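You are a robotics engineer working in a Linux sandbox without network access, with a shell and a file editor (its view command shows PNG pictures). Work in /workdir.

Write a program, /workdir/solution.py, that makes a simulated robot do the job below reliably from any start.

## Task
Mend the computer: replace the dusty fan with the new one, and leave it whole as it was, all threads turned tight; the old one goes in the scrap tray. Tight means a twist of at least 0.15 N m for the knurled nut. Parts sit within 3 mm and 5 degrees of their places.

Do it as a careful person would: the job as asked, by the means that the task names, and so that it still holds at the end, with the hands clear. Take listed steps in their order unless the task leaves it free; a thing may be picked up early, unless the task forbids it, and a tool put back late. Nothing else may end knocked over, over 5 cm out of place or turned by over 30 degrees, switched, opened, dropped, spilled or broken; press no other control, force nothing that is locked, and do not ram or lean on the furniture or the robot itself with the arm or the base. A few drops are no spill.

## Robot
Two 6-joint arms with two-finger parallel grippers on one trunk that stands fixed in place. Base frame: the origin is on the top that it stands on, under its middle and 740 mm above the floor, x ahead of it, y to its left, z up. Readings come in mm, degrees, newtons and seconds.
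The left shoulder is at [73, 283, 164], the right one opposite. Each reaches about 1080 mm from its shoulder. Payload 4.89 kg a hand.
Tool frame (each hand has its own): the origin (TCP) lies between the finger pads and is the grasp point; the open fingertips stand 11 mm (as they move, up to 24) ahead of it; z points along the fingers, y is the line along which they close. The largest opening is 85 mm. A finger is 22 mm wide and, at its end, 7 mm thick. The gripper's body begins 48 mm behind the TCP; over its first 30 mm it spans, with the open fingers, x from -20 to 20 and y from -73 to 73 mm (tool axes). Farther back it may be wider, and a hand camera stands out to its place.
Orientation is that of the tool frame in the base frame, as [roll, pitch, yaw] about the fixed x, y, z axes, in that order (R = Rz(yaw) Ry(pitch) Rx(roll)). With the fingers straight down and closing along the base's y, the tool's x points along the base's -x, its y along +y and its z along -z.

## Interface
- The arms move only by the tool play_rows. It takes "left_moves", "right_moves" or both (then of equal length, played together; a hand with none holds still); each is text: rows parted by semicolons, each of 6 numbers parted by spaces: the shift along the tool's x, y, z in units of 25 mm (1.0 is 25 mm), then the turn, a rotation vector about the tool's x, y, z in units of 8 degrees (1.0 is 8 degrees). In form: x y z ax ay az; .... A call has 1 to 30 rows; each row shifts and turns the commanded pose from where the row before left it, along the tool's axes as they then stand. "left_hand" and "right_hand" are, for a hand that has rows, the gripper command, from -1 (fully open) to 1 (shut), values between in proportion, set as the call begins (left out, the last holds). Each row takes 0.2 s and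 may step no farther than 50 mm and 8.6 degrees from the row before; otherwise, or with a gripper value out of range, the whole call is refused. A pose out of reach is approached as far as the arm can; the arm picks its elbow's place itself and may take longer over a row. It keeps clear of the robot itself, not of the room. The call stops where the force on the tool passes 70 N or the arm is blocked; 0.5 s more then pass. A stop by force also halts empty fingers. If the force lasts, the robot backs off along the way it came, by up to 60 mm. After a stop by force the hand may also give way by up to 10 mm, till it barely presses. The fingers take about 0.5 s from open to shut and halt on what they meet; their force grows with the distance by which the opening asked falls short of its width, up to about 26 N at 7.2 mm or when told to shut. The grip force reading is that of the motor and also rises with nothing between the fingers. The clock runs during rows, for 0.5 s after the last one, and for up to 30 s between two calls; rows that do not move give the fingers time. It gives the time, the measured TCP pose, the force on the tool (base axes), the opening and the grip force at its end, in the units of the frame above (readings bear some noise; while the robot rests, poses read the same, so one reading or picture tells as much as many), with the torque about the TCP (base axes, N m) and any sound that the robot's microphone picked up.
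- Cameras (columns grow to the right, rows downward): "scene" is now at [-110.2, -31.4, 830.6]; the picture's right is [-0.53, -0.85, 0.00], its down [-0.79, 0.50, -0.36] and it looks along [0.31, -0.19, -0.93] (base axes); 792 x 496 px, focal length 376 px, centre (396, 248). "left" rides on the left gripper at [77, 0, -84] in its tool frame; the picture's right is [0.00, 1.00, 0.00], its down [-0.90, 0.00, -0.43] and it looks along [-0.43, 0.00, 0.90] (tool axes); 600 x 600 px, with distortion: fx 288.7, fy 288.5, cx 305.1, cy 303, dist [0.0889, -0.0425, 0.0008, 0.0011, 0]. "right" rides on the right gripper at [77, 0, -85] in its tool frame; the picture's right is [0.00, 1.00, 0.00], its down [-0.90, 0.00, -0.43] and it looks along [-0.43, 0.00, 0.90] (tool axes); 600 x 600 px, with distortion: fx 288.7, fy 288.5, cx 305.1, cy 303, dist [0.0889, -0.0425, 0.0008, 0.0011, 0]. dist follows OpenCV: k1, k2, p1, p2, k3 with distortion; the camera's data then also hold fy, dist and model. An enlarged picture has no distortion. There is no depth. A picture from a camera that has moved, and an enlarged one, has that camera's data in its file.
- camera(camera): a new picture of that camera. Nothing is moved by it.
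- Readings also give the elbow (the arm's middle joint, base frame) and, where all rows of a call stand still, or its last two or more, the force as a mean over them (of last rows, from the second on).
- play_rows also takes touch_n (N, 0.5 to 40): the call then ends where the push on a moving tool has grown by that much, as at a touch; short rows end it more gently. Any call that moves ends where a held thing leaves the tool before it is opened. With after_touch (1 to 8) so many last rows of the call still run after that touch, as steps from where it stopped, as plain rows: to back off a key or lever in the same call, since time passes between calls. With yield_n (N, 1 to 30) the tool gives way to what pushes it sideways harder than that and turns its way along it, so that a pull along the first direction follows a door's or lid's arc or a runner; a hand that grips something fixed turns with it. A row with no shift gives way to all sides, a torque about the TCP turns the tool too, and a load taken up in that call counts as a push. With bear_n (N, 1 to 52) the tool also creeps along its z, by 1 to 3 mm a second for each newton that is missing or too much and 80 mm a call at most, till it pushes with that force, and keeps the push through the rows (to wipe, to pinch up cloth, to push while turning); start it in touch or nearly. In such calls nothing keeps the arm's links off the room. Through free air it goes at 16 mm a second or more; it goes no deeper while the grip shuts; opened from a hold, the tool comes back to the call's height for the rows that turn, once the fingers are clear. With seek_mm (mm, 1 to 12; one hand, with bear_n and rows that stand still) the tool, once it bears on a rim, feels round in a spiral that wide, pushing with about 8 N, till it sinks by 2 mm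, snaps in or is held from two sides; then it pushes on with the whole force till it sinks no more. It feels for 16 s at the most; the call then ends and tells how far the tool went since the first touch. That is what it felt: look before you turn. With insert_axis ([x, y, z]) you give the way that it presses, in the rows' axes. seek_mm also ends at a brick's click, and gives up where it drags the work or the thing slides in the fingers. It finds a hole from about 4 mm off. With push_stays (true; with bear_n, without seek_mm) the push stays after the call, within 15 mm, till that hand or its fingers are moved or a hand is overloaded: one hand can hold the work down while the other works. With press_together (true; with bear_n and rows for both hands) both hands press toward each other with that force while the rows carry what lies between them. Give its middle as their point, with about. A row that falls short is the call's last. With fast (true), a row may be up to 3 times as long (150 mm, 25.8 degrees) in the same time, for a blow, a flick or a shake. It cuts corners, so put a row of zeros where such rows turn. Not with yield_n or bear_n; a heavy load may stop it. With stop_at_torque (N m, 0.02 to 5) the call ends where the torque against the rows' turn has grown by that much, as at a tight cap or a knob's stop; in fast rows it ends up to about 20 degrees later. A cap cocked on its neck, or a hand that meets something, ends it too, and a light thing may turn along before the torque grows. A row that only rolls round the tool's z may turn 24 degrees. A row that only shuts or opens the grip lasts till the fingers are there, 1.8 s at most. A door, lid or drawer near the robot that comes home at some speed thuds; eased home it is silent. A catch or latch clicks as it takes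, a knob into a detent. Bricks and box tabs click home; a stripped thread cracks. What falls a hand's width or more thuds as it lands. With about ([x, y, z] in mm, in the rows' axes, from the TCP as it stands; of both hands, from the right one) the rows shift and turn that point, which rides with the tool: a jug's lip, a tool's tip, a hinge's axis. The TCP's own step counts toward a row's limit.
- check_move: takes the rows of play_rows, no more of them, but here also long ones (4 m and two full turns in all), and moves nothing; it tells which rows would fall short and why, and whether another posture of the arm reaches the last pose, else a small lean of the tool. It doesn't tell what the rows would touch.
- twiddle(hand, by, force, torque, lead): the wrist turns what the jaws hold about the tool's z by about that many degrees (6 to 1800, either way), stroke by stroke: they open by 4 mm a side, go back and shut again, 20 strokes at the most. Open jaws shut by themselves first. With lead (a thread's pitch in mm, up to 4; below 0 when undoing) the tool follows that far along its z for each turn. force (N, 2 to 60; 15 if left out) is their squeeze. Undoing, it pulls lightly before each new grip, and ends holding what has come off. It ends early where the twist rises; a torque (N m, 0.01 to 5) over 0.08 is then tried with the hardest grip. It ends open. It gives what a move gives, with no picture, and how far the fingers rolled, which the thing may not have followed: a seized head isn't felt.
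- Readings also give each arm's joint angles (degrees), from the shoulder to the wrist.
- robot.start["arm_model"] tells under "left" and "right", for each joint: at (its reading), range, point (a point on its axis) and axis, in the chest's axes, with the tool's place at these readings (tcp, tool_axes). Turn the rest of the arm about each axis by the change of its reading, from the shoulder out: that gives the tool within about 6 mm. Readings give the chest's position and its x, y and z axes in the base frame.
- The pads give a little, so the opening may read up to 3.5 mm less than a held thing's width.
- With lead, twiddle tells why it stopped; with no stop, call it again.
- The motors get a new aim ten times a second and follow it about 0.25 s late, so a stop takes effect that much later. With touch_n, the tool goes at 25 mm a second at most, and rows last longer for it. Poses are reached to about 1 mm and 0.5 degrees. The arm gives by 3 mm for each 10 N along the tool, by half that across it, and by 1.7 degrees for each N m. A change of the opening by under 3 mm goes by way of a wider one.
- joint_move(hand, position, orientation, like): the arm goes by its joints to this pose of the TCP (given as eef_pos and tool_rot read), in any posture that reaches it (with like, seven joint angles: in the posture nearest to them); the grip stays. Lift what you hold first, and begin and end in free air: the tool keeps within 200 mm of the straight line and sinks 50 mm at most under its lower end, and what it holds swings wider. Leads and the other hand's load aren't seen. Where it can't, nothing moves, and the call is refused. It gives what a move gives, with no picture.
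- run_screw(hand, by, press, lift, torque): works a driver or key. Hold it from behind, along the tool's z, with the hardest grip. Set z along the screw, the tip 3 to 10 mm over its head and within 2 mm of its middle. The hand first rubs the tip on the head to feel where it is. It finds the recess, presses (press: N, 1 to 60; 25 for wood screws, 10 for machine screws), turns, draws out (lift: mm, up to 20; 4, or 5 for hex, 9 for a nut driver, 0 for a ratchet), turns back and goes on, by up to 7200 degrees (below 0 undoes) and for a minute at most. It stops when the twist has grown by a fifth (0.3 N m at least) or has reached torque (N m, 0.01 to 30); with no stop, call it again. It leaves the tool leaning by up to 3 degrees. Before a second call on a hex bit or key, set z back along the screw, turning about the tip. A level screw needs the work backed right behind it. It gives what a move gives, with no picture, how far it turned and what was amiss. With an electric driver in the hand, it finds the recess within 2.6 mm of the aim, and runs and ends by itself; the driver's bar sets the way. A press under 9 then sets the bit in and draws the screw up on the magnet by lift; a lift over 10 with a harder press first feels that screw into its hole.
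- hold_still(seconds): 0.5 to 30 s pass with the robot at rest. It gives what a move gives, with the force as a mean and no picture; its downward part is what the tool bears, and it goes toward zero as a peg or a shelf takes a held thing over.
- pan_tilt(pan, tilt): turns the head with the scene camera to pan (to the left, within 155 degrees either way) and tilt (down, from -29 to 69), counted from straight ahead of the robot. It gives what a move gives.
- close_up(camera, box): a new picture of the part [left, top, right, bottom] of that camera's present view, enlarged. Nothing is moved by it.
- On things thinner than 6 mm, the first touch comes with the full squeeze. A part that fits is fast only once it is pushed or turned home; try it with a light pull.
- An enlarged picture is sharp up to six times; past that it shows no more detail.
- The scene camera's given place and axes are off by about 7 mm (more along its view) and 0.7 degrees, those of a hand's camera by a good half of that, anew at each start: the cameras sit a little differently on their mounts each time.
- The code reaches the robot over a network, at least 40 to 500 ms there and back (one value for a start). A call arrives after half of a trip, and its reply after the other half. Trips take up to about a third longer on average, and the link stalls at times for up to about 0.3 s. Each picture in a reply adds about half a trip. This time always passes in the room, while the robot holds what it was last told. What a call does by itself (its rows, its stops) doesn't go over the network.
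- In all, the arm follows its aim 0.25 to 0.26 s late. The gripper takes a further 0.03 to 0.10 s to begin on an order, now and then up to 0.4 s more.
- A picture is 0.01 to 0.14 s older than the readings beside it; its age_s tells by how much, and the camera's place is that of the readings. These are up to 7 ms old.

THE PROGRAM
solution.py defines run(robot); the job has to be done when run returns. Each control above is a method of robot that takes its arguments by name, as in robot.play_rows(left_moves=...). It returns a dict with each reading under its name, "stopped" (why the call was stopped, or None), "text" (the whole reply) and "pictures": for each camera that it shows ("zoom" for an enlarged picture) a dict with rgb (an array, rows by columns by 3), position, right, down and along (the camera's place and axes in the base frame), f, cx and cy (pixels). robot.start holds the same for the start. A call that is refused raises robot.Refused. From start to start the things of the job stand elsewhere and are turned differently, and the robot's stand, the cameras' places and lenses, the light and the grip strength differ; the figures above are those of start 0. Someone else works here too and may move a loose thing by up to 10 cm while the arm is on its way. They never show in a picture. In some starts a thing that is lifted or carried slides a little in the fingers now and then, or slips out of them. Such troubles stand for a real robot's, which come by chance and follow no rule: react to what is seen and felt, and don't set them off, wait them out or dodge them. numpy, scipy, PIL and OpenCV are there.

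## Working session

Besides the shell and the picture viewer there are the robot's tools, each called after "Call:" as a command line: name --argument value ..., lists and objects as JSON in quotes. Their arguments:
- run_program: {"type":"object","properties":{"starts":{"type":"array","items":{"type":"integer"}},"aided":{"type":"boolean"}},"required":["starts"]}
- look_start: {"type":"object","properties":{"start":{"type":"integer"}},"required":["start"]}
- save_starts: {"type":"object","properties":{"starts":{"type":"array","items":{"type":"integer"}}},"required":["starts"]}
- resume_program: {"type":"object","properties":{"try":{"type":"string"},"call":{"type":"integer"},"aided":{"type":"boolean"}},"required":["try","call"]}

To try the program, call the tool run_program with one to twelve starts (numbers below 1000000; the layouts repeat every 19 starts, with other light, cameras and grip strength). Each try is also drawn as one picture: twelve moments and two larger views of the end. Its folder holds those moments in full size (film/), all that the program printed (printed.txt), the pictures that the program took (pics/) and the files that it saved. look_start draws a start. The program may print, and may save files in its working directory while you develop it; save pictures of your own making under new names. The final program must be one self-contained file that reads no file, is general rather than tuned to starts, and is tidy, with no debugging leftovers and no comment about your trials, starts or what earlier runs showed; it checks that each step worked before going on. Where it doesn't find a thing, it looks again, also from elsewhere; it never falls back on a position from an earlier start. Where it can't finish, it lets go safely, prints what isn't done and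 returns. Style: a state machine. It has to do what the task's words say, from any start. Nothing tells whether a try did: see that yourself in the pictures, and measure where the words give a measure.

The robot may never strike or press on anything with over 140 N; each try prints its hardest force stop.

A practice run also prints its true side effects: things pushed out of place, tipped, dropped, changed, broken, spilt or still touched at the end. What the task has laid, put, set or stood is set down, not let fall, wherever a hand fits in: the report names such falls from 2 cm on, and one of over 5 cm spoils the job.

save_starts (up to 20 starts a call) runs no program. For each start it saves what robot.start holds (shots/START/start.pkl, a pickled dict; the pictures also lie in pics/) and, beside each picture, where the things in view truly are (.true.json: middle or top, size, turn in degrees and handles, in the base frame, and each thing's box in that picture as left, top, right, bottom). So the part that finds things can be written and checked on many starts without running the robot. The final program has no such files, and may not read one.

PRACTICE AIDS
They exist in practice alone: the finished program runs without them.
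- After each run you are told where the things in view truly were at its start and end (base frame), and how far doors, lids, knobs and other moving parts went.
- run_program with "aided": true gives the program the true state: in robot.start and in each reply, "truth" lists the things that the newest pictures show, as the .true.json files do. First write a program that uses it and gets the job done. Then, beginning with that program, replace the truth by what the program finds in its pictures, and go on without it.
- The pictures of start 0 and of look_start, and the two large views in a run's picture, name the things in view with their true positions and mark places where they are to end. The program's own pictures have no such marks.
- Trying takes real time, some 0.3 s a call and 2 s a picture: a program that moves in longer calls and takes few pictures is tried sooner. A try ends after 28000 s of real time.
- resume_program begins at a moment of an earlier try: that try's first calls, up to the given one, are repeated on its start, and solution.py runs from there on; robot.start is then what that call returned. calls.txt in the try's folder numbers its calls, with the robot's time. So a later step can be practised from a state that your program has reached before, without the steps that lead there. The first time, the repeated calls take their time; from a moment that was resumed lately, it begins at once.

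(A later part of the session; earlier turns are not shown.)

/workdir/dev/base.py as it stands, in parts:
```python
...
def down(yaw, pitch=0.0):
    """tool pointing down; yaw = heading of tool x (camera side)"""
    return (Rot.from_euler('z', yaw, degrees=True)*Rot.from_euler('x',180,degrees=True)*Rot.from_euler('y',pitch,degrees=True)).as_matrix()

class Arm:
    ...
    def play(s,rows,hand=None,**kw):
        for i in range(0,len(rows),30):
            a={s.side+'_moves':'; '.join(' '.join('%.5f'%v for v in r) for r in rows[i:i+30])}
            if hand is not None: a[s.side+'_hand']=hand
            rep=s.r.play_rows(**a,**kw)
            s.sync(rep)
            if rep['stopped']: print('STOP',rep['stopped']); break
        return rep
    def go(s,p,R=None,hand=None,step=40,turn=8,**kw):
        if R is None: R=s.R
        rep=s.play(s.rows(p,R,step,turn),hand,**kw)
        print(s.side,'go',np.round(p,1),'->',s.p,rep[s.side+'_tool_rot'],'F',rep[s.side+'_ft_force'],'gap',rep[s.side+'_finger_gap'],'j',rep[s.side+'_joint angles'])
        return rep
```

View /workdir/runs/002_start9/film.png

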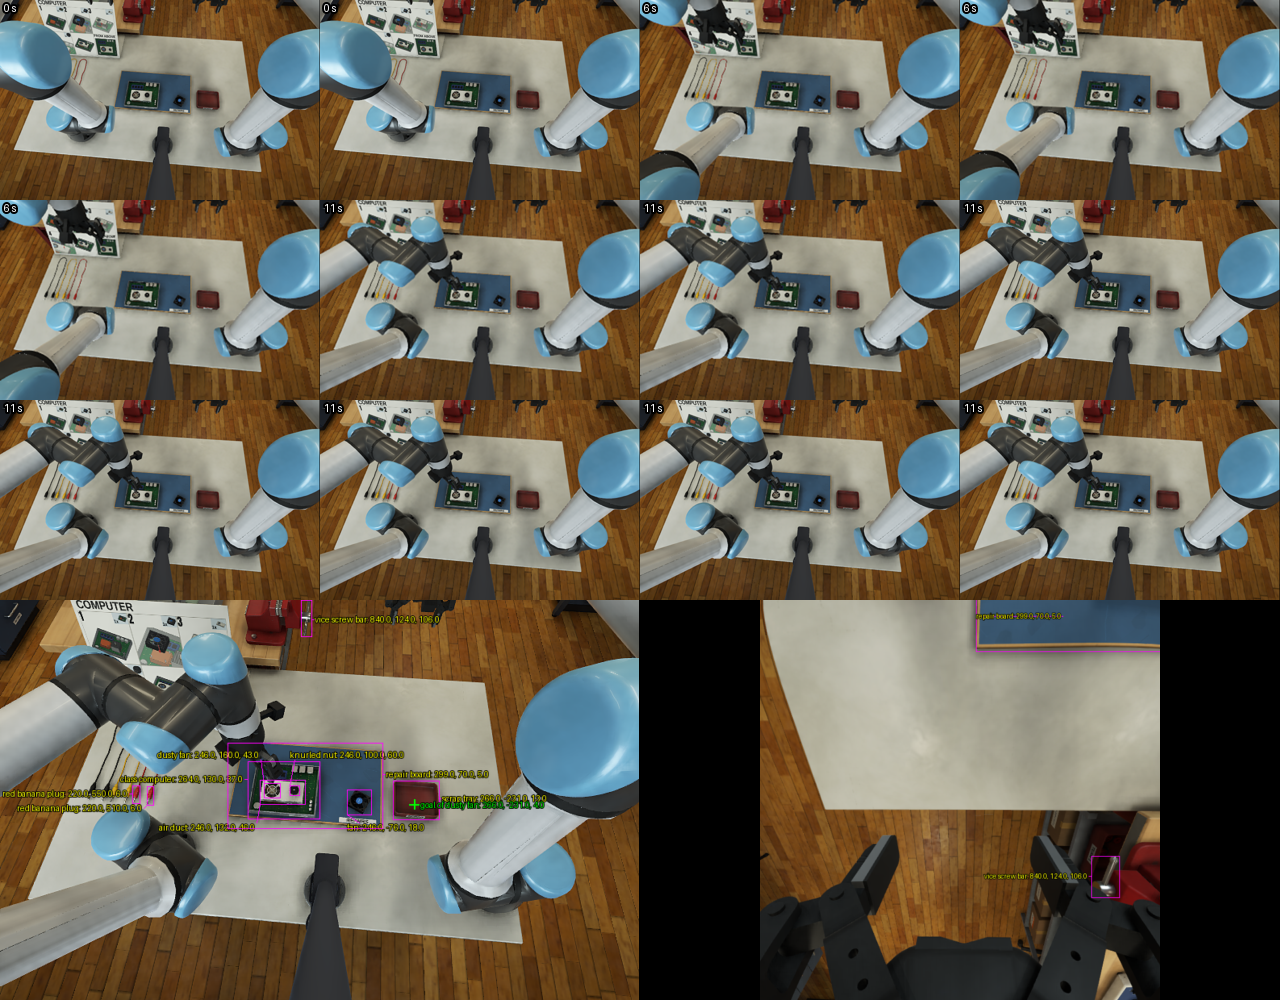

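View /workdir/runs/002_start9/pics/003_left.png

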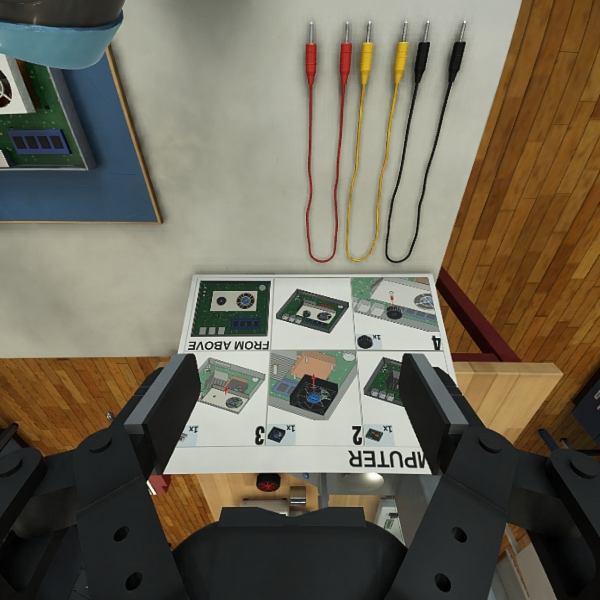

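View /workdir/runs/002_start9/pics/014_left.png

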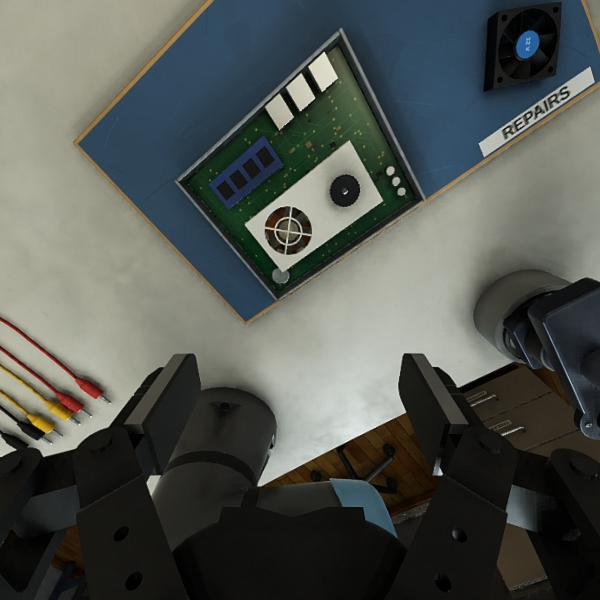

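```bash
cd /workdir; cat > dev/mont.py <<'EOF'
import sys, numpy as np
from PIL import Image, ImageDraw
def mont(files, out, cols=2, size=None, rot=False):
    ims=[Image.open(f).convert('RGB') for f in files]
    if size: ims=[i.resize((size,int(size*i.height/i.width)),Image.LANCZOS) for i in ims]
    if rot: ims=[i.rotate(180) for i in ims]
    w=max(i.width for i in ims);h=max(i.height for i in ims)
    rows=(len(ims)+cols-1)//cols
    M=Image.new('RGB',(w*cols,h*rows))
    for k,(i,f) in enumerate(zip(ims,files)):
        ImageDraw.Draw(i).text((3,3),'/'.join(f.split('/')[-3:]).replace('/pics',''),fill=(255,255,0))
        M.paste(i,(k%cols*w,k//cols*h))
    M.save(out)
if __name__=='__main__':
    import argparse
    a=argparse.ArgumentParser();a.add_argument('f',nargs='+');a.add_argument('-o',default='/tmp/m.png');a.add_argument('-c',type=int,default=2);a.add_argument('-s',type=int);a.add_argument('-r',action='store_true')
    a=a.parse_args();mont(a.f,a.o,a.c,a.s,a.r)
EOF
python3 dev/mont.py runs/002_start9/pics/00[4-7]_zoom.png -r
```

```text
(no output)
```

View /tmp/m.png

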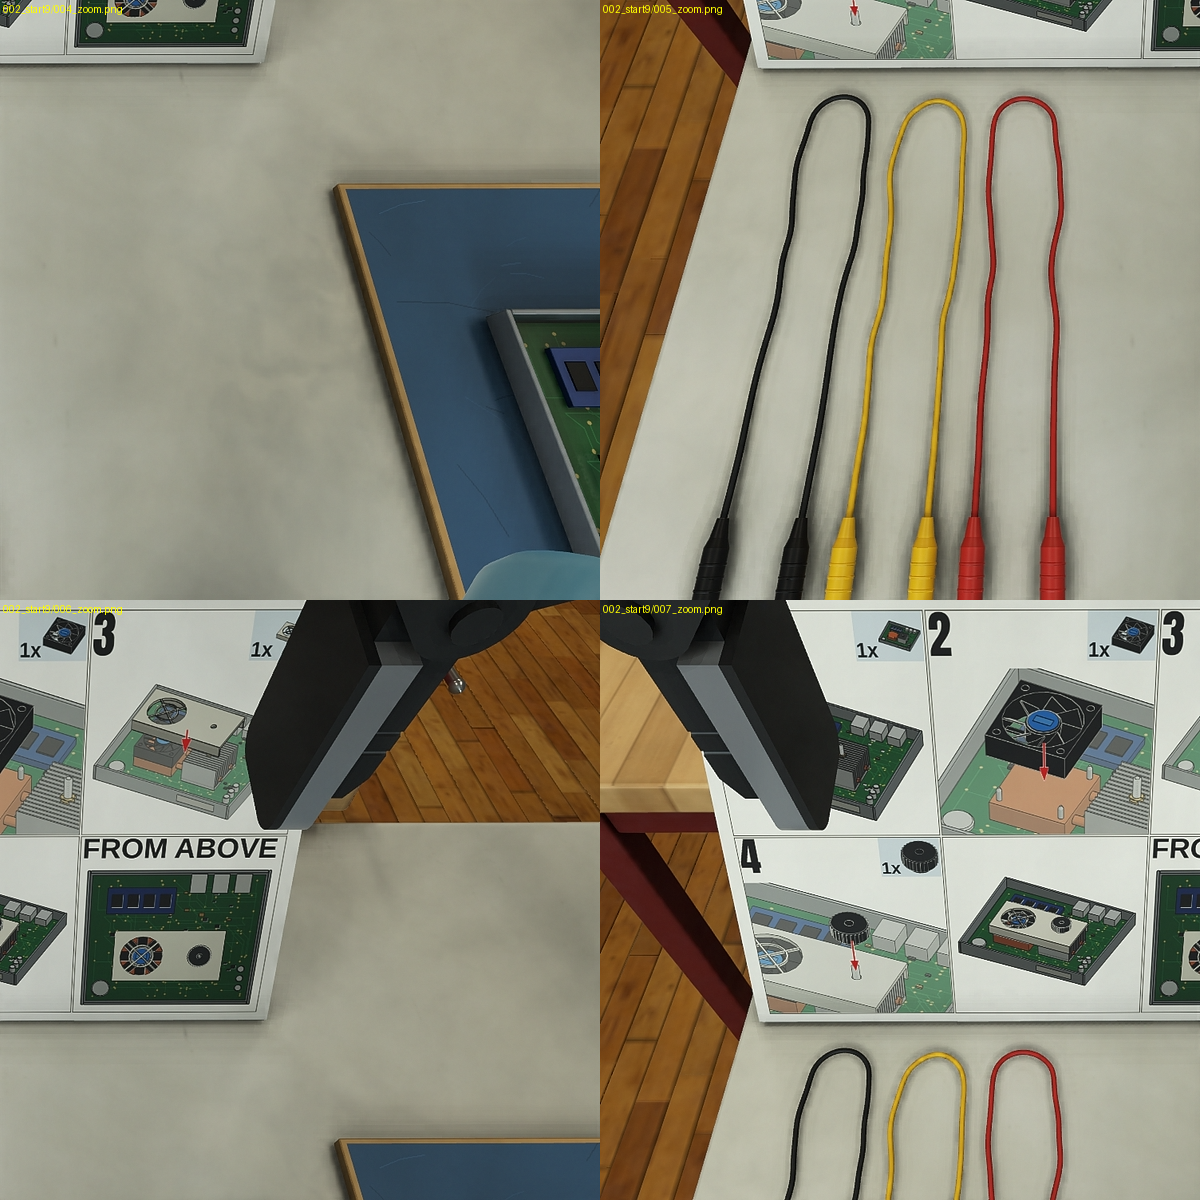

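```bash
cd /workdir; cat dev/base.py > solution.py; cat >> solution.py <<'EOF'
def aim(target, dist, yaw, pitch):
    R=down(yaw,pitch)
    along=R@np.array([-0.43,0,0.903])
    cam=np.array(target)-along*dist
    return cam-R@np.array([77,0,-84]),R
def run(robot):
    L=Arm(robot,'left'); Rr=Arm(robot,'right')
    L.go([350,200,340],down(180))
    for k in range(3):
        r=robot.hold_still(seconds=0.5); print('hold',r['left_eef_pos'],r['left_tool_rot'])
    for k in range(2):
        r=L.play([[0]*6]); print('zero',r['left_eef_pos'],r['left_tool_rot'])
    for k in range(3):
        L.go([350,200,340],down(180))
    for k in range(4):
        r=L.play([[0.01,0,0,0,0,0]]); print('small',r['left_eef_pos'],r['left_tool_rot'])
    for k in range(4):
        r=L.play([[-0.04,0,0,0,0,0]]); print('1mm',r['left_eef_pos'],r['left_tool_rot'])
    L.go([400,500,330],down(180,-20))
    r=robot.camera(camera='left')
    for b in ([250,290,370,410],[160,290,280,410],[340,200,460,320]):
        robot.close_up(camera='left',box=b)
    L.go([350,200,340],down(180))
    L.go([246,132,140],down(180))
    robot.camera(camera='left')
    L.go([246,132,110],down(90))
    r=robot.camera(camera='left')
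    print(r['truth'])
    L.go([246,132,110],down(180))
    L.go([246,132,110],down(270))
    robot.camera(camera='left')
    L.go([246,132,110],down(180))
    L.go([246,132,110],down(180,-35))
    robot.camera(camera='left')
    L.go([246,-76,140],down(180))
    L.go([266,-76,70],down(180))
    robot.camera(camera='left')
    robot.close_up(camera='left',box=[200,170,400,370])
    L.go([266,-231,150],down(180))
    robot.camera(camera='left')
    robot.camera(camera='scene')
    robot.camera(camera='right')
EOF
```

```text
(no output)
```

Call:
run_program --starts '[9]' --aided true

```text
start 9: the program ran to its end; ended at 41 s after 41 calls; force stops 0; side effects: none; picture: runs/003_start9/film.png
truly, at the start (base frame, mm): fan middle [246.0, -76.0, 18.0], turned 154.0 degrees; air duct middle [246.0, 132.0, 46.0], turned -90.0 degrees; knurled nut middle [246.0, 100.0, 60.0], turned -90.0 degrees; dusty fan middle [246.0, 160.0, 43.0], turned -90.0 degrees; scrap tray top [266.0, -231.0, 4.0], turned -90.0 degrees; computer leaflet middle [606.0, 515.0, 133.0], turned -90.0 degrees; vice jaw middle [840.0, 199.0, 130.0], slid to -0.0 (shut 0.0, open 80.0); vice screw bar middle [840.0, 124.0, 106.0], turned to 0.0 degrees (shut 0.0, open 200.0); red patch lead middle [370.0, 530.0, 2.0]; scrap tray middle [266.0, -231.0, 13.0], turned -90.0 degrees
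truly, at the end (base frame, mm): fan middle [246.0, -76.0, 18.0], turned 154.0 degrees; air duct middle [246.0, 132.0, 46.0], turned -90.0 degrees; knurled nut middle [246.0, 100.0, 60.0], turned -90.0 degrees; dusty fan middle [246.0, 160.0, 43.0], turned -90.0 degrees; scrap tray top [266.0, -231.0, 4.0], turned -90.0 degrees; scrap tray middle [266.0, -231.0, 13.0], turned -90.0 degrees; repair board middle [299.0, 70.0, 5.0], turned -90.0 degrees; class computer middle [264.0, 130.0, 37.0], turned -90.0 degrees; vice screw bar middle [840.0, 124.0, 106.0], turned to 0.0 degrees (shut 0.0, open 200.0)
truly, parts that move: vice jaw slides from 0 (shut) to 80 (open) mm: -0 at the start, -0 to -0 on the way, -0 at the end; vice screw bar turns from 0 (shut) to 200 (open) degrees: 0 at the start, 0 to 0 on the way, 0 at the end
, -0.2, -0.1] gap 84.9 j [33.4, -14.8, 0.0, 139.3, 124.5, 89.4, -56.8]
[{'name': 'fan', 'centre': [246.0, -76.0, 18.0], 'size': [50.0, 50.0, 15.0], 'yaw': 154.0, 'tilt': 0, 'foot_top_z': [10.0, 25.0]}, {'name': 'air duct', 'centre': [246.0, 132.0, 46.0], 'size': [113.0, 57.0, 14.0], 'yaw': -90.0, 'tilt': 0, 'foot_top_z': [39.0, 53.0]}, {'name': 'knurled nut', 'centre': [246.0, 100.0, 60.0], 'size': [25.0, 25.0, 14.0], 'yaw': -90.0, 'tilt': 0, 'foot_top_z': [53.0, 67.0]}, {'name': 'dusty fan', 'centre': [246.0, 160.0, 43.0], 'size': [50.0, 50.0, 15.0], 'yaw': -90.0, 'tilt': 0, 'foot_top_z': [35.0, 50.0]}, {'name': 'scrap tray', 'top': [266.0, -231.0, 4.0], 'size': [110.0, 90.0], 'yaw': -90.0}, {'name': 'class computer', 'centre': [264.0, 130.0, 37.0], 'size': [180.0, 150.0, 54.0], 'yaw': -90.0, 'tilt': 0, 'foot_top_z': [10.0, 64.0]}, {'name': 'repair board', 'centre': [299.0, 70.0, 5.0], 'size': [420.0, 240.0, 10.0], 'yaw': -90.0, 'tilt': 0, 'foot_top_z':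 [0.0, 10.0]}, {'name': 'scrap tray', 'centre': [266.0, -231.0, 13.0], 'size': [120.0, 100.0, 26.0], 'yaw': -90.0, 'tilt': 0, 'foot_top_z': [0.0, 26.0]}, {'name': 'red patch lead', 'centre': [370.0, 530.0, 2.0], 'corners': [[245.0, 510.0, 6.0], [480.0, 517.0, 2.0], [482.0, 545.0, 2.0], [245.0, 550.0, 6.0]], 'top_z': 6.0}, {'name': 'vice screw bar', 'centre': [840.0, 124.0, 106.0], 'handles': [[840.0, 123.0, 106.0]], 'moves': 'turns', 'axis': [0.0, -1.0, 0.0], 'pivot': [840.0, 141.0, 106.0], 'now': 0.0, 'shut_open': [0.0, 200.0]}]
left go [246 132 110] -> [245.5 131.1 109.1] [179.9, 0.0, -179.8] F [0.8, 0.0, -0.8] gap 84.9 j [34.4, -14.3, 0.0, 139.3, 125.0, 90.1, 34.5]
left go [246 132 110] -> [246.8 131.9 110. ] [-179.9, -0.3, -90.1] F [-0.2, -0.5, -0.8] gap 84.9 j [34.0, -14.6, 0.0, 139.4, 125.0, 89.9, 123.9]
left go [246 132 110] -> [246.4 132.6 110.2] [-180.0, 0.0, -180.0] F [-1.3, -0.2, 0.4] gap 84.9 j [34.0, -14.6, 0.0, 139.3, 124.7, 90.0, 33.9]
left go [246 132 110] -> [245.2 132.5 110.4] [180.0, 35.0, 179.8] F [0.4, 0.6, 0.0] gap 84.9 j [53.4, -9.5, 0.0, 152.5, 165.8, 117.3, 47.6]
left go [246 -76 140] -> [247.6 -75.1 135.6] [179.6, -0.1, -179.7] F [0.9, -0.1, 0.8] gap 84.9 j [54.7, 10.7, 0.0, 110.6, 121.0, 90.2, 54.9]
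left go [266 -76  70] -> [265.  -78.4  71.1] [-179.7, -0.1, 179.8] F [0.0, -0.3, 0.3] gap 84.9 j [53.1, 17.1, 0.0, 113.9, 131.2, 89.8, 52.9]
left go [ 266 -231  150] -> [ 264.6 -229.9  150.9] [179.8, 0.1, 179.8] F [0.6, -0.6, -0.9] gap 84.9 j [61.2, 28.7, 0.0, 82.8, 111.4, 90.2, 61.0]
```

```bash
cd /workdir; head -c 2500 runs/003_start9/printed.txt; ls runs/003_start9/pics/*.png; python3 dev/mont.py $(ls runs/003_start9/pics/*_zoom.png) -r -o /tmp/a.png;  python3 dev/mont.py $(ls runs/003_start9/pics/*_left.png | tail -n +3) -c 3 -o /tmp/b.png
```

```text
left go [350 200 340] -> [348.5 201.4 338.2] [179.9, 0.2, 180.0] F [-0.2, -0.3, -0.4] gap 84.9 j [15.6, -21.5, 0.0, 108.5, 87.2, 90.2, 15.5]
hold [349.2, 201.3, 338.1] [-180.0, 0.0, 180.0]
hold [349.2, 201.3, 338.1] [-180.0, 0.0, 180.0]
hold [349.2, 201.3, 338.1] [-180.0, 0.0, 180.0]
zero [349.2, 201.3, 338.1] [-180.0, 0.0, 180.0]
zero [349.2, 201.3, 338.1] [-180.0, 0.0, 180.0]
left go [350 200 340] -> [350.1 199.5 341.1] [-180.0, 0.0, 179.9] F [0.0, -0.2, -0.1] gap 84.9 j [15.7, -21.0, 0.0, 107.7, 86.7, 90.0, 15.6]
left go [350 200 340] -> [350.3 199.6 340.2] [-180.0, 0.0, 180.0] F [0.5, 0.4, -0.4] gap 84.9 j [15.6, -21.0, 0.0, 107.9, 86.9, 90.0, 15.6]
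left go [350 200 340] -> [350.2 199.6 340.3] [-180.0, 0.0, 180.0] F [0.9, 0.7, -1.4] gap 84.9 j [15.6, -21.0, 0.0, 107.9, 86.9, 90.0, 15.6]
small [349.6, 199.4, 340.6] [-180.0, 0.0, 180.0]
small [349.7, 199.4, 340.5] [-180.0, 0.0, 180.0]
small [349.4, 199.5, 341.5] [-180.0, 0.0, 180.0]
small [349.2, 199.5, 340.6] [-180.0, 0.0, 180.0]
1mm [350.0, 199.7, 341.9] [-180.0, 0.0, 180.0]
1mm [351.0, 199.8, 341.8] [-180.0, 0.0, 180.0]
1mm [352.0, 199.8, 340.7] [-180.0, 0.0, 180.0]
1mm [353.9, 200.0, 340.6] [-180.0, 0.0, 180.0]
left go [400 500 330] -> [398.7 500.1 330.3] [-179.6, 19.9, -179.9] F [-0.4, 0.8, -0.1] gap 84.9 j [-47.5, -36.8, 0.0, 122.4, 99.0, 75.2, -45.7]
left go [350 200 340] -> [352.  200.1 339. ] [179.6, 0.1, -179.6] F [-0.5, 1.0, 0.9] gap 84.9 j [15.8, -20.8, 0.0, 107.9, 87.1, 90.4, 16.2]
left go [246 132 140] -> [242.3 131.7 137.6] [179.5, 0.1, 179.9] F [0.4, -0.1, 0.0] gap 84.9 j [34.9, -17.6, 0.0, 136.4, 118.7, 90.5, 34.8]
left go [246 132 110] -> [247.8 132.8 111.1] [-179.8, 0.5, 89.8] F [-0.4, -0.2, -0.1] gap 84.9 j [33.4, -14.8, 0.0, 139.3, 124.5, 89.4, -56.8]
[{'name': 'fan', 'centre': [246.0, -76.0, 18.0], 'size': [50.0, 50.0, 15.0], 'yaw': 154.0, 'tilt': 0, 'foot_top_z': [10.0, 25.0]}, {'name': 'air duct', 'centre': [246.0, 132.0, 46.0], 'size': [113.0, 57.0, 14.0], 'yaw': -90.0, 'tilt': 0, 'foot_top_z': [39.0, 53.0]}, {'name': 'knurled nut', 'centre': [246.0, 100.0, 60.0], 'size': [25.0, 25.0, 14.0], 'yaw': -90.0, 'tilt': 0, 'foot_top_z': [53.0, 67.0]}, {'name': 'dusty fan', 'centre': [246.0, 160.0, 43.0], 'size': [50.0, 50.0, 15.0], 'yaw': -90.0, 'tilt': 0, 'foot_top_z': [35.0, 50.0]}, {'name': 'scrap tray', 'top': [266.0, -231.0, 4.0], 'size': [110.0, 90.0], 'yaw': -90.0}, {'name': 'class computer', 'centre': [264.0, 130.0, 37.0], 'size': [180.0, 150.0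, 54.0], 'yaw': -90.0, 'tilt': 0, 'runs/003_start9/pics/000_left.png
runs/003_start9/pics/000_right.png
runs/003_start9/pics/000_scene.png
runs/003_start9/pics/022_left.png
runs/003_start9/pics/023_zoom.png
runs/003_start9/pics/024_zoom.png
runs/003_start9/pics/025_zoom.png
runs/003_start9/pics/028_left.png
runs/003_start9/pics/031_left.png
runs/003_start9/pics/035_left.png
runs/003_start9/pics/038_left.png
runs/003_start9/pics/042_left.png
runs/003_start9/pics/043_zoom.png
runs/003_start9/pics/045_left.png
runs/003_start9/pics/046_scene.png
runs/003_start9/pics/047_right.png
```

View /tmp/a.png

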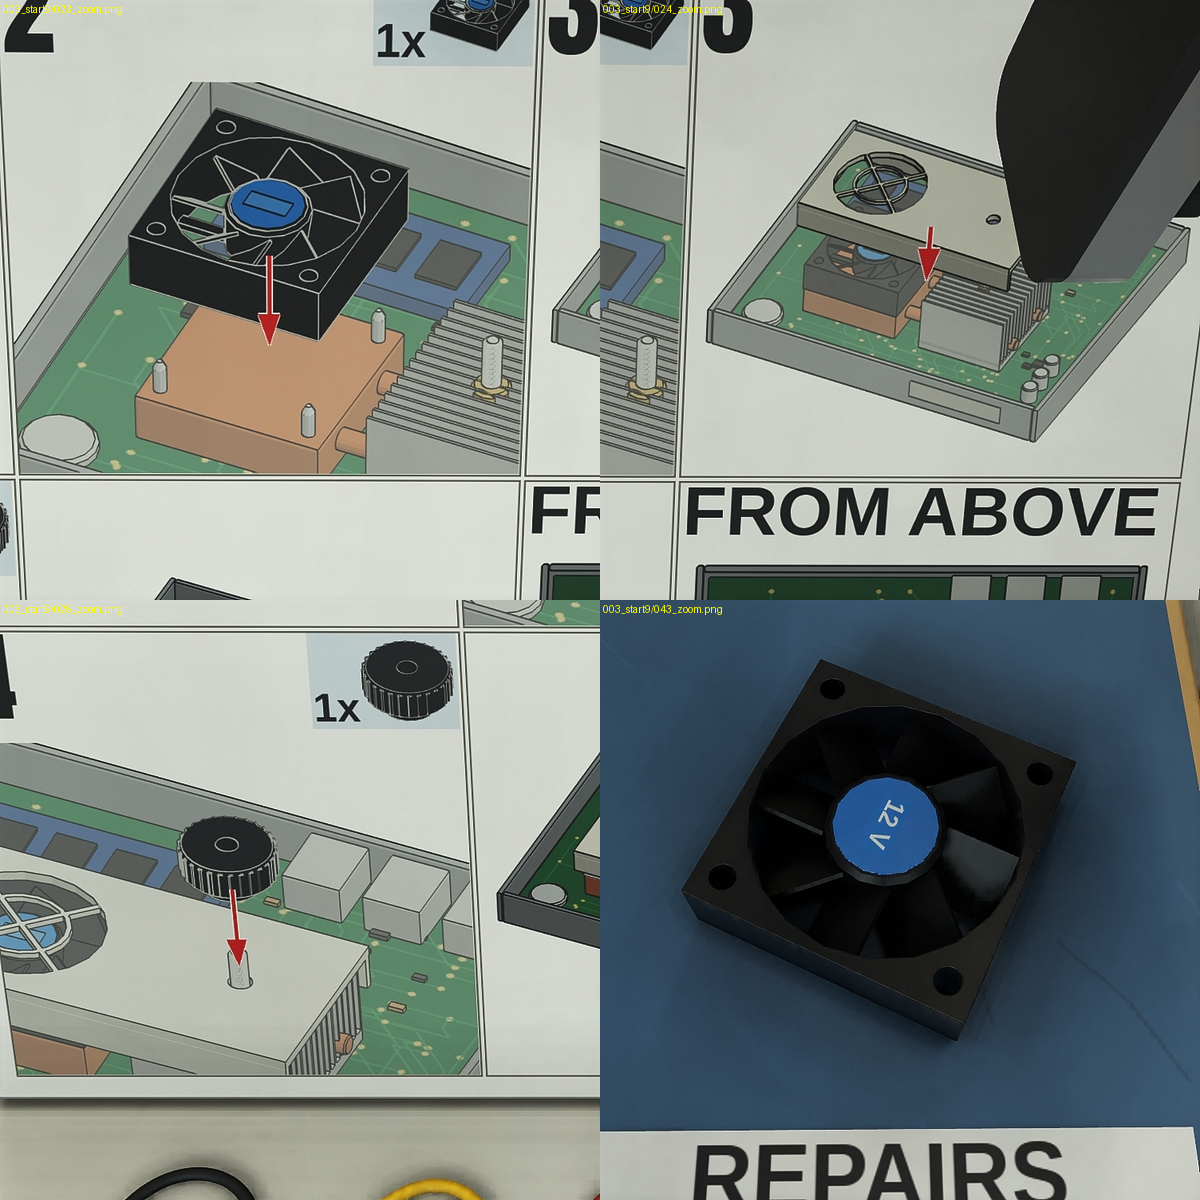

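View /tmp/b.png

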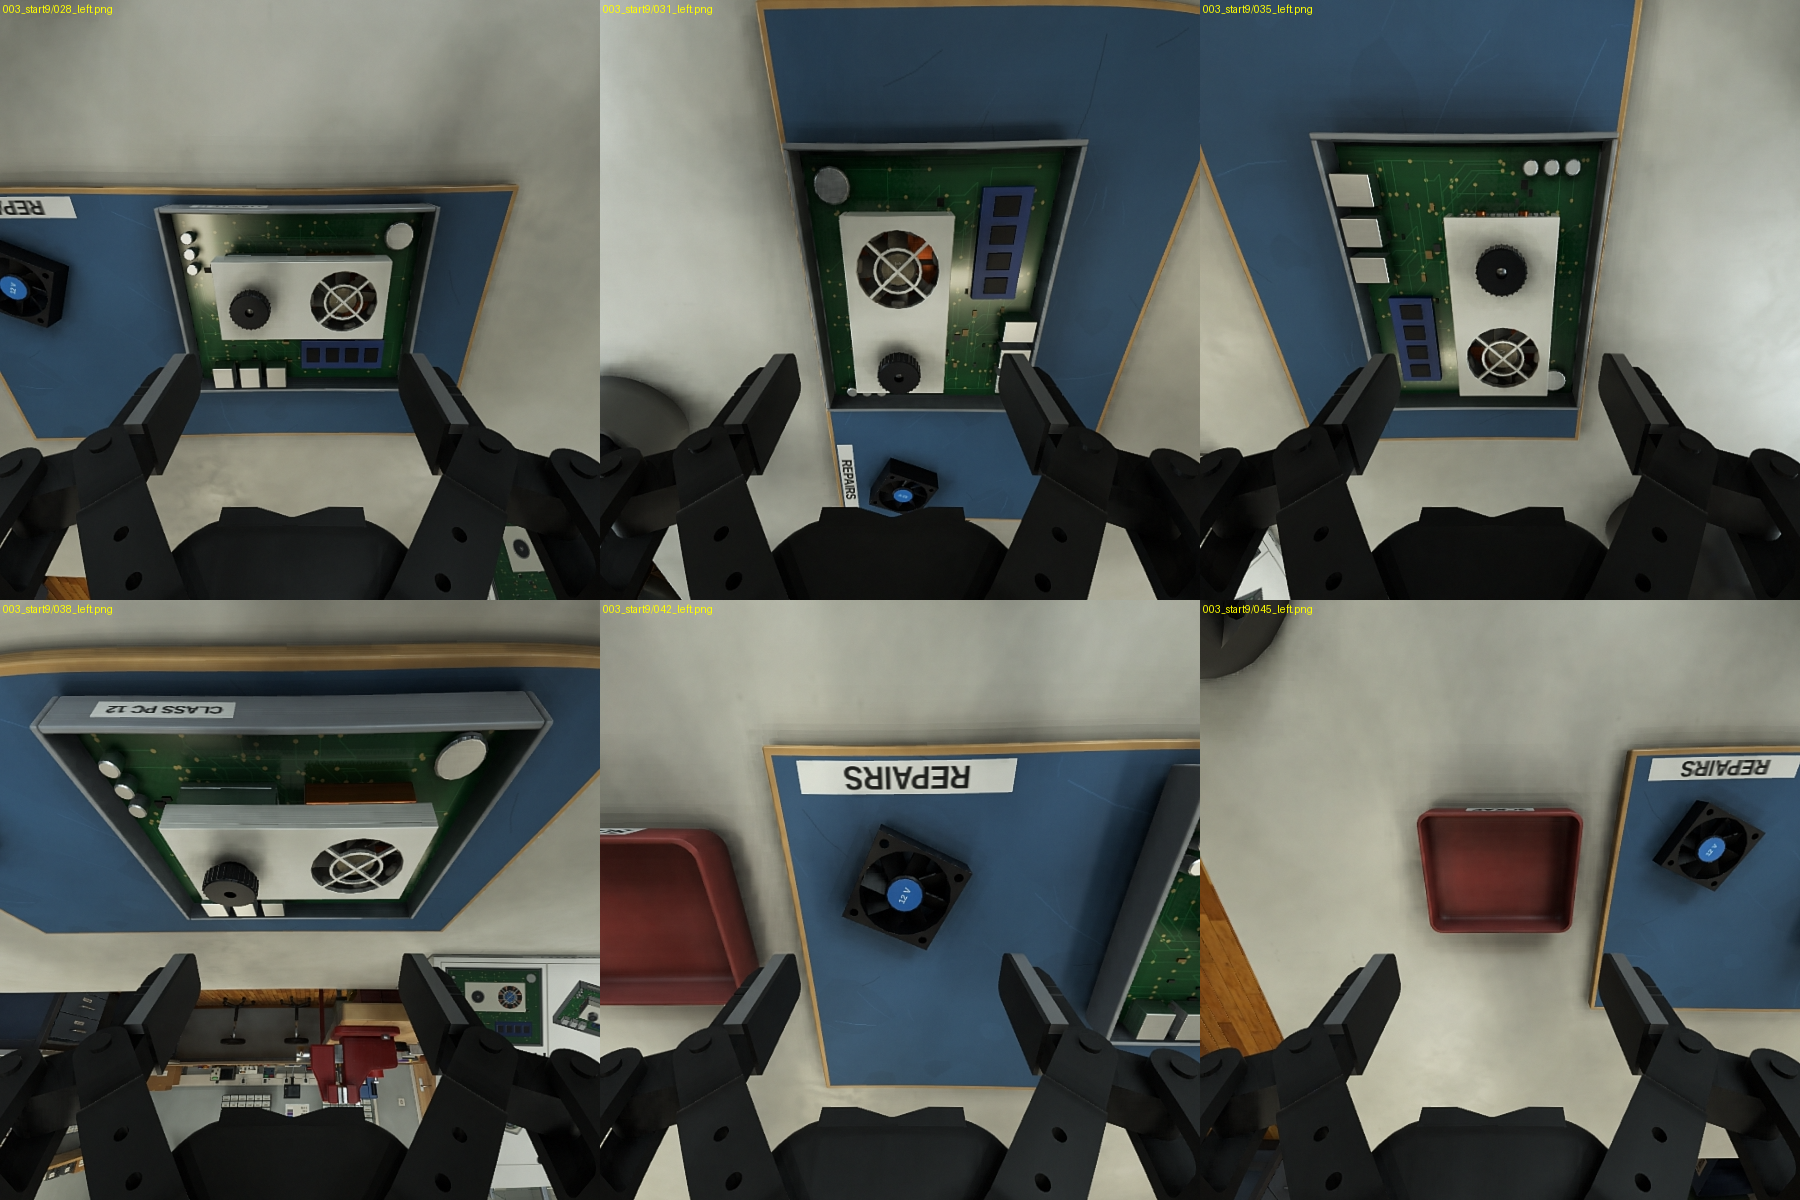

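```bash
cd /workdir; cat > dev/base.py <<'EOF'
import numpy as np, cv2, time, pickle
from scipy.spatial.transform import Rotation as Rot

def down(yaw, pitch=0.0):
    return (Rot.from_euler('z', yaw, degrees=True)*Rot.from_euler('x',180,degrees=True)*Rot.from_euler('y',pitch,degrees=True)).as_matrix()
def opening(gap): return float(np.clip(1-2*gap/85,-1,1))
class Arm:
    def __init__(s, robot, side):
        s.r=robot; s.side=side; s.n=0
        s.read(robot.start); s.sync()
    def read(s,rep):
        s.last=rep
        s.p=np.array(rep[s.side+'_eef_pos'],float)
        s.R=Rot.from_euler('xyz',rep[s.side+'_tool_rot'],degrees=True).as_matrix()
        return rep
    def sync(s): s.cp,s.cR=s.p.copy(),s.R.copy()
    def rows(s,p,R,step=40,turn=8):
        p=np.array(p,float)
        rv=Rot.from_matrix(s.cR.T@R).as_rotvec(degrees=True)
        n=int(max(1,np.ceil(np.linalg.norm(p-s.cp)/step),np.ceil(np.linalg.norm(rv)/turn)))
        out=[];Rc=s.cR
        for i in range(n):
            d=Rc.T@(p-s.cp)/n
            out.append(list(d/25)+list(rv/n/8))
            Rc=Rc@Rot.from_rotvec(rv/n,degrees=True).as_matrix()
        s.cp,s.cR=p,R
        return out
    def play(s,rows,hand=None,**kw):
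        for i in range(0,len(rows),30):
            a={s.side+'_moves':'; '.join(' '.join('%.5f'%v for v in r) for r in rows[i:i+30])}
            if hand is not None: a[s.side+'_hand']=hand
            rep=s.read(s.r.play_rows(**a,**kw))
            if rep['stopped']: print('STOP',rep['stopped']); s.sync(); break
        if 'bear_n' in kw or 'yield_n' in kw: s.sync()
        return rep
    def show(s,tag):
        rep=s.last
        print(tag,'t',rep['clock'],s.p,rep[s.side+'_tool_rot'],'F',rep[s.side+'_ft_force'],'T',rep[s.side+'_ft_torque'],'gap',rep[s.side+'_finger_gap'],rep[s.side+'_grip_force'])
        std=('clock','left_','right_','chest','head','left joints','right joints')
        for l in rep['text'].split('\n'):
            if not l.startswith(std): print('     >',l)
    def go(s,p,R=None,hand=None,step=40,turn=8,**kw):
        if R is None: R=s.cR
        rep=s.play(s.rows(p,R,step,turn),hand,**kw)
        s.show('go %s'%np.round(p,1))
        return rep
    def fine(s,p,R=None,tol=0.4,hand=None):
        if R is None: R=s.cR
        p=np.array(p,float)
        s.play(s.rows(p,R,25)+[[0]*6]*1,hand)
        for k in range(5):
            e=p-s.p; a=np.linalg.norm(Rot.from_matrix(s.R.T@R).as_rotvec(degrees=True))
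            if np.linalg.norm(e[:2])<tol and abs(e[2])<2*tol and a<0.25: break
            s.sync(); s.play(s.rows(p,R)+[[0]*6])
        s.show('fine(%d) %s'%(k,np.round(p,1)))
    def grip(s,v,n=4):
        rep=s.play([[0]*6]*n,v); s.show('grip %.2f'%v); return rep
    def twiddle(s,**kw):
        rep=s.read(s.r.twiddle(hand=s.side,**kw)); s.sync(); s.show('twiddle %s'%kw); return rep
def tr(rep,*names):
    for t in rep.get('truth',[]):
        if t['name'] in names: print('     truth',t['name'],t.get('centre'),'yaw',t.get('yaw'),'tilt',t.get('tilt'),t.get('foot_top_z'))
EOF
cat dev/base.py > solution.py; cat >> solution.py <<'EOF'
def run(robot):
    L=Arm(robot,'left')
    L.go([350,200,340],down(180))
    L.go([340,0,70],down(180))
    for g in (0,25,50,57,70,85):
        L.go([340,0,42],down(180),hand=opening(g))
        L.go([340,0,15],step=1,touch_n=3)
        L.go([340,0,42])
    L.go([340,0,130],hand=opening(45))
    L.go([246,100,130])
    L.fine([246,100,100])
    L.fine([246,100,79])
    r=robot.camera(camera='left')
    L.grip(1)
    r=robot.camera(camera='left')
    for k in range(3):
        r=L.twiddle(by=-360,force=20,lead=-0.8)
        tr(r,'knurled nut','air duct')
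    r=robot.camera(camera='left');tr(r,'knurled nut','air duct')
EOF
```

```text
(no output)
```

Call:
run_program --starts '[9]' --aided true

```text
start 9: the program ran to its end; ended at 146 s after 41 calls; force stops 0; side effects: none; picture: runs/004_start9/film.png
truly, at the start (base frame, mm): fan middle [246.0, -76.0, 18.0], turned 154.0 degrees; air duct middle [246.0, 132.0, 46.0], turned -90.0 degrees; knurled nut middle [246.0, 100.0, 60.0], turned -90.0 degrees; dusty fan middle [246.0, 160.0, 43.0], turned -90.0 degrees; scrap tray top [266.0, -231.0, 4.0], turned -90.0 degrees; computer leaflet middle [606.0, 515.0, 133.0], turned -90.0 degrees; vice jaw middle [840.0, 199.0, 130.0], slid to -0.0 (shut 0.0, open 80.0); vice screw bar middle [840.0, 124.0, 106.0], turned to 0.0 degrees (shut 0.0, open 200.0); red patch lead middle [370.0, 530.0, 2.0]; scrap tray middle [266.0, -231.0, 13.0], turned -90.0 degrees
truly, at the end (base frame, mm): fan middle [246.0, -76.0, 18.0], turned 154.0 degrees; air duct middle [244.0, 135.0, 46.0], turned -90.0 degrees; knurled nut middle [244.0, 103.0, 63.0], turned -87.0 degrees; dusty fan middle [244.0, 163.0, 43.0], turned -90.0 degrees; scrap tray top [266.0, -231.0, 4.0], turned -90.0 degrees; class computer middle [262.0, 133.0, 37.0], turned -90.0 degrees; repair board middle [299.0, 70.0, 5.0], turned -90.0 degrees; scrap tray middle [266.0, -231.0, 13.0], turned -90.0 degrees; red banana plug middle [220.0, 510.0, 6.0], turned 94.0 degrees; vice screw bar middle [840.0, 124.0, 106.0], turned to 0.0 degrees (shut 0.0, open 200.0)
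truly, parts that move: vice jaw slides from 0 (shut) to 80 (open) mm: -0 at the start, -0 to -0 on the way, -0 at the end; vice screw bar turns from 0 (shut) to 200 (open) degrees: 0 at the start, 0 to 0 on the way, 0 at the end
, 0.05] gap 70.6 0.0
go [340   0  42] t 25.7 [ 3.409e+02 -2.000e-01  4.290e+01] [179.8, 0.1, -179.9] F [-1.1, -1.7, 1.5] T [0.05, 0.0, 0.06] gap 85.7 0.2
STOP stopped in row 3 (left hand): the force on the tool changed by as much as was asked; the commanded pose now lies on the row's line, as far along as the tool got
go [340   0  15] t 27.0 [341.2   1.3  42.8] [179.7, 0.1, -179.9] F [0.0, -1.0, 2.0] T [0.06, 0.06, 0.05] gap 85.7 0.6
     > stopped in row 3 (left hand): the force on the tool changed by as much as was asked; the commanded pose now lies on the row's line, as far along as the tool got
go [340   0  42] t 27.8 [339.3  -0.9  42.8] [179.7, 0.1, 180.0] F [1.4, -0.3, 2.7] T [0.13, 0.02, -0.08] gap 85.9 1.4
go [340   0 130] t 28.9 [339.3   0.6 130.8] [179.9, -0.1, 179.9] F [0.4, -0.8, 0.7] T [0.01, 0.02, 0.02] gap 45.1 0.0
go [246 100 130] t 30.3 [246.6 102.9 128.2] [-179.9, 0.0, 179.9] F [0.4, 0.9, 0.4] T [0.0, 0.01, -0.03] gap 45.1 0.1
fine(4) [246. 100. 100.] t 36.3 [245.3 100.1 100.8] [179.9, -0.2, 179.9] F [0.2, -0.3, 0.0] T [0.0, 0.02, 0.0] gap 45.1 0.1
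fine(4) [246. 100.  79.] t 42.2 [245.3  99.7  79.2] [179.3, 0.3, 179.9] F [-0.5, -0.6, -0.2] T [-0.04, -0.03, -0.02] gap 45.1 0.1
grip 1.00 t 43.9 [245.  101.3  79.1] [179.3, 0.2, 180.0] F [-1.7, 5.7, 0.0] T [0.13, 0.0, -0.03] gap 25.1 44.0
twiddle {'by': -360, 'force': 20, 'lead': -0.8} t 78.0 [245.5 101.5  79.3] [179.1, 0.1, 179.8] F [0.2, -0.6, 0.3] T [-0.03, -0.02, 0.01] gap 37.7 0.2
     > fingers rolled: -360.0
     > strokes: 4
     truth air duct [245.0, 135.0, 46.0] yaw -89.0 tilt 0 [39.0, 53.0]
     truth knurled nut [245.0, 102.0, 61.0] yaw -89.0 tilt 0 [54.0, 68.0]
twiddle {'by': -360, 'force': 20, 'lead': -0.8} t 112.2 [245.1 102.1  79.9] [178.9, 0.5, -179.9] F [-0.4, -0.4, 0.3] T [-0.02, 0.0, -0.02] gap 37.7 0.1
     > fingers rolled: -360.0
     > strokes: 4
     truth air duct [244.0, 135.0, 46.0] yaw -90.0 tilt 0 [39.0, 53.0]
     truth knurled nut [245.0, 102.0, 62.0] yaw -89.0 tilt 0 [55.0, 69.0]
twiddle {'by': -360, 'force': 20, 'lead': -0.8} t 145.9 [243.7 102.2  80.4] [178.6, 0.5, -179.6] F [0.0, 0.0, 0.2] T [-0.02, 0.03, 0.01] gap 37.7 0.0
     > fingers rolled: -360.0
     > strokes: 4
     truth air duct [244.0, 135.0, 46.0] yaw -90.0 tilt 0 [39.0, 53.0]
     truth knurled nut [244.0, 103.0, 63.0] yaw -87.0 tilt 0 [56.0, 70.0]
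     truth air duct [244.0, 135.0, 46.0] yaw -90.0 tilt 0 [39.0, 53.0]
     truth knurled nut [244.0, 103.0, 63.0] yaw -87.0 tilt 0 [56.0, 70.0]
```

```bash
cd /workdir; d=$(ls -d runs/* | tail -1); cat $d/printed.txt; tail -8 $d/calls.txt; python3 dev/mont.py $(ls $d/pics/*_left.png | tail -n +2) -c 3 -o /tmp/b.png
```

```text
go [350 200 340] t 2.1 [348.9 201.2 338.2] [180.0, 0.1, -180.0] F [1.1, 1.5, -0.7] T [-0.02, 0.01, -0.02] gap 84.9 0.0
go [340   0  70] t 4.5 [340.   -0.9  71.6] [179.8, 0.0, 179.9] F [-0.4, -0.6, -0.3] T [0.0, 0.01, 0.01] gap 84.9 0.1
go [340   0  42] t 5.8 [340.5   0.4  43.5] [-179.7, -0.2, 180.0] F [-0.1, 0.3, 0.6] T [0.0, 0.03, 0.02] gap 0.1 34.9
STOP stopped in row 11 (left hand): the force on the tool changed by as much as was asked; the commanded pose now lies on the row's line, as far along as the tool got
go [340   0  15] t 8.5 [ 3.398e+02 -2.000e-01  3.390e+01] [-179.8, -0.2, 180.0] F [-0.6, 0.3, 0.9] T [0.0, 0.02, 0.02] gap 0.1 35.7
     > stopped in row 11 (left hand): the force on the tool changed by as much as was asked; the commanded pose now lies on the row's line, as far along as the tool got
go [340   0  42] t 9.2 [339.6   0.9  41.2] [-179.7, -0.2, 180.0] F [0.3, -0.2, -0.5] T [0.0, 0.02, -0.02] gap 0.1 35.3
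go [340   0  42] t 10.0 [ 3.394e+02 -3.000e-01  4.240e+01] [179.7, 0.3, 180.0] F [0.2, 0.2, 0.7] T [-0.03, 0.01, -0.04] gap 24.8 0.1
STOP stopped in row 10 (left hand): the force on the tool changed by as much as was asked; the commanded pose now lies on the row's line, as far along as the tool got
go [340   0  15] t 12.5 [340.1   0.7  33.8] [179.7, 0.3, 180.0] F [0.3, 0.1, 0.3] T [-0.01, 0.01, -0.01] gap 24.8 0.1
     > stopped in row 10 (left hand): the force on the tool changed by as much as was asked; the commanded pose now lies on the row's line, as far along as the tool got
go [340   0  42] t 13.4 [340.   -0.7  42.4] [179.7, 0.3, 180.0] F [0.9, 0.5, 0.4] T [-0.02, -0.03, 0.02] gap 24.8 0.1
go [340   0  42] t 14.7 [339.7  -0.6  43.5] [-179.8, -0.2, -180.0] F [0.2, 0.0, -1.2] T [-0.03, -0.02, 0.01] gap 50.1 0.1
STOP stopped in row 15 (left hand): the force on the tool changed by as much as was asked; the commanded pose now lies on the row's line, as far along as the tool got
go [340   0  15] t 18.2 [ 3.391e+02 -1.000e-01  3.090e+01] [-179.8, -0.2, -180.0] F [-0.1, 0.2, 0.2] T [0.0, -0.01, 0.0] gap 50.1 0.1
     > stopped in row 15 (left hand): the force on the tool changed by as much as was asked; the commanded pose now lies on the row's line, as far along as the tool got
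go [340   0  42] t 18.9 [3.407e+02 2.000e-01 4.280e+01] [-179.8, -0.2, -180.0] F [-0.5, 0.5, 0.8] T [-0.02, -0.01, 0.02] gap 50.1 0.1
go [340   0  42] t 20.2 [340.7  -1.   43.8] [179.8, 0.1, -180.0] F [0.0, -2.1, 2.3] T [0.08, -0.01, 0.03] gap 57.0 0.0
STOP stopped in row 3 (left hand): the force on the tool changed by as much as was asked; the commanded pose now lies on the row's line, as far along as the tool got
go [340   0  15] t 21.5 [340.7  -1.1  43.3] [-180.0, 0.1, 180.0] F [-0.3, -2.0, 0.1] T [-0.04, 0.01, 0.05] gap 57.0 0.0
     > stopped in row 3 (left hand): the force on the tool changed by as much as was asked; the commanded pose now lies on the row's line, as far along as the tool got
go [340   0  42] t 22.2 [340.9   0.7  43.2] [179.9, 0.1, 180.0] F [0.3, -3.7, 2.6] T [0.13, 0.01, -0.02] gap 57.0 0.0
go [340   0  42] t 23.0 [341.1   1.1  42.8] [179.9, 0.1, 180.0] F [0.7, -2.3, 0.5] T [-0.01, 0.0, -0.02] gap 70.6 0.1
STOP stopped in row 3 (left hand): the force on the tool changed by as much as was asked; the commanded pose now lies on the row's line, as far along as the tool got
go [340   0  15] t 24.2 [3.397e+02 1.000e-01 4.240e+01] [179.9, 0.1, 180.0] F [0.1, -2.0, 0.7] T [0.02, 0.03, 0.03] gap 70.6 0.0
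     > stopped in row 3 (left hand): the force on the tool changed by as much as was asked; the commanded pose now lies on the row's line, as far along as the tool got
go [340   0  42] t 24.9 [3.398e+02 1.000e-01 4.250e+01] [179.9, 0.1, 180.0] F [-0.7, -1.8, 1.1] T [0.02, -0.01, 0.05] gap 70.6 0.0
go [340   0  42] t 25.7 [ 3.409e+02 -2.000e-01  4.290e+01] [179.8, 0.1, -179.9] F [-1.1, -1.7, 1.5] T [0.05, 0.0, 0.06] gap 85.7 0.2
STOP stopped in row 3 (left hand): the force on the tool changed by as much as was asked; the commanded pose now lies on the row's line, as far along as the tool got
go [340   0  15] t 27.0 [341.2   1.3  42.8] [179.7, 0.1, -179.9] F [0.0, -1.0, 2.0] T [0.06, 0.06, 0.05] gap 85.7 0.6
     > stopped in row 3 (left hand): the force on the tool changed by as much as was asked; the commanded pose now lies on the row's line, as far along as the tool got
go [340   0  42] t 27.8 [339.3  -0.9  42.8] [179.7, 0.1, 180.0] F [1.4, -0.3, 2.7] T [0.13, 0.02, -0.08] gap 85.9 1.4
go [340   0 130] t 28.9 [339.3   0.6 130.8] [179.9, -0.1, 179.9] F [0.4, -0.8, 0.7] T [0.01, 0.02, 0.02] gap 45.1 0.0
go [246 100 130] t 30.3 [246.6 102.9 128.2] [-179.9, 0.0, 179.9] F [0.4, 0.9, 0.4] T [0.0, 0.01, -0.03] gap 45.1 0.1
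fine(4) [246. 100. 100.] t 36.3 [245.3 100.1 100.8] [179.9, -0.2, 179.9] F [0.2, -0.3, 0.0] T [0.0, 0.02, 0.0] gap 45.1 0.1
fine(4) [246. 100.  79.] t 42.2 [245.3  99.7  79.2] [179.3, 0.3, 179.9] F [-0.5, -0.6, -0.2] T [-0.04, -0.03, -0.02] gap 45.1 0.1
grip 1.00 t 43.9 [245.  101.3  79.1] [179.3, 0.2, 180.0] F [-1.7, 5.7, 0.0] T [0.13, 0.0, -0.03] gap 25.1 44.0
twiddle {'by': -360, 'force': 20, 'lead': -0.8} t 78.0 [245.5 101.5  79.3] [179.1, 0.1, 179.8] F [0.2, -0.6, 0.3] T [-0.03, -0.02, 0.01] gap 37.7 0.2
     > fingers rolled: -360.0
     > strokes: 4
     truth air duct [245.0, 135.0, 46.0] yaw -89.0 tilt 0 [39.0, 53.0]
     truth knurled nut [245.0, 102.0, 61.0] yaw -89.0 tilt 0 [54.0, 68.0]
twiddle {'by': -360, 'force': 20, 'lead': -0.8} t 112.2 [245.1 102.1  79.9] [178.9, 0.5, -179.9] F [-0.4, -0.4, 0.3] T [-0.02, 0.0, -0.02] gap 37.7 0.1
     > fingers rolled: -360.0
     > strokes: 4
     truth air duct [244.0, 135.0, 46.0] yaw -90.0 tilt 0 [39.0, 53.0]
     truth knurled nut [245.0, 102.0, 62.0] yaw -89.0 tilt 0 [55.0, 69.0]
twiddle {'by': -360, 'force': 20, 'lead': -0.8} t 145.9 [243.7 102.2  80.4] [178.6, 0.5, -179.6] F [0.0, 0.0, 0.2] T [-0.02, 0.03, 0.01] gap 37.7 0.0
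     > fingers rolled: -360.0
     > strokes: 4
     truth air duct [244.0, 135.0, 46.0] yaw -90.0 tilt 0 [39.0, 53.0]
     truth knurled nut [244.0, 103.0, 63.0] yaw -87.0 tilt 0 [56.0, 70.0]
     truth air duct [244.0, 135.0, 46.0] yaw -90.0 tilt 0 [39.0, 53.0]
     truth knurled nut [244.0, 103.0, 63.0] yaw -87.0 tilt 0 [56.0, 70.0]
34 42.2 s play_rows
35 42.3 s camera
36 43.9 s play_rows
37 43.9 s camera
38 78.0 s twiddle
39 112.2 s twiddle
40 145.9 s twiddle
41 145.9 s camera
```

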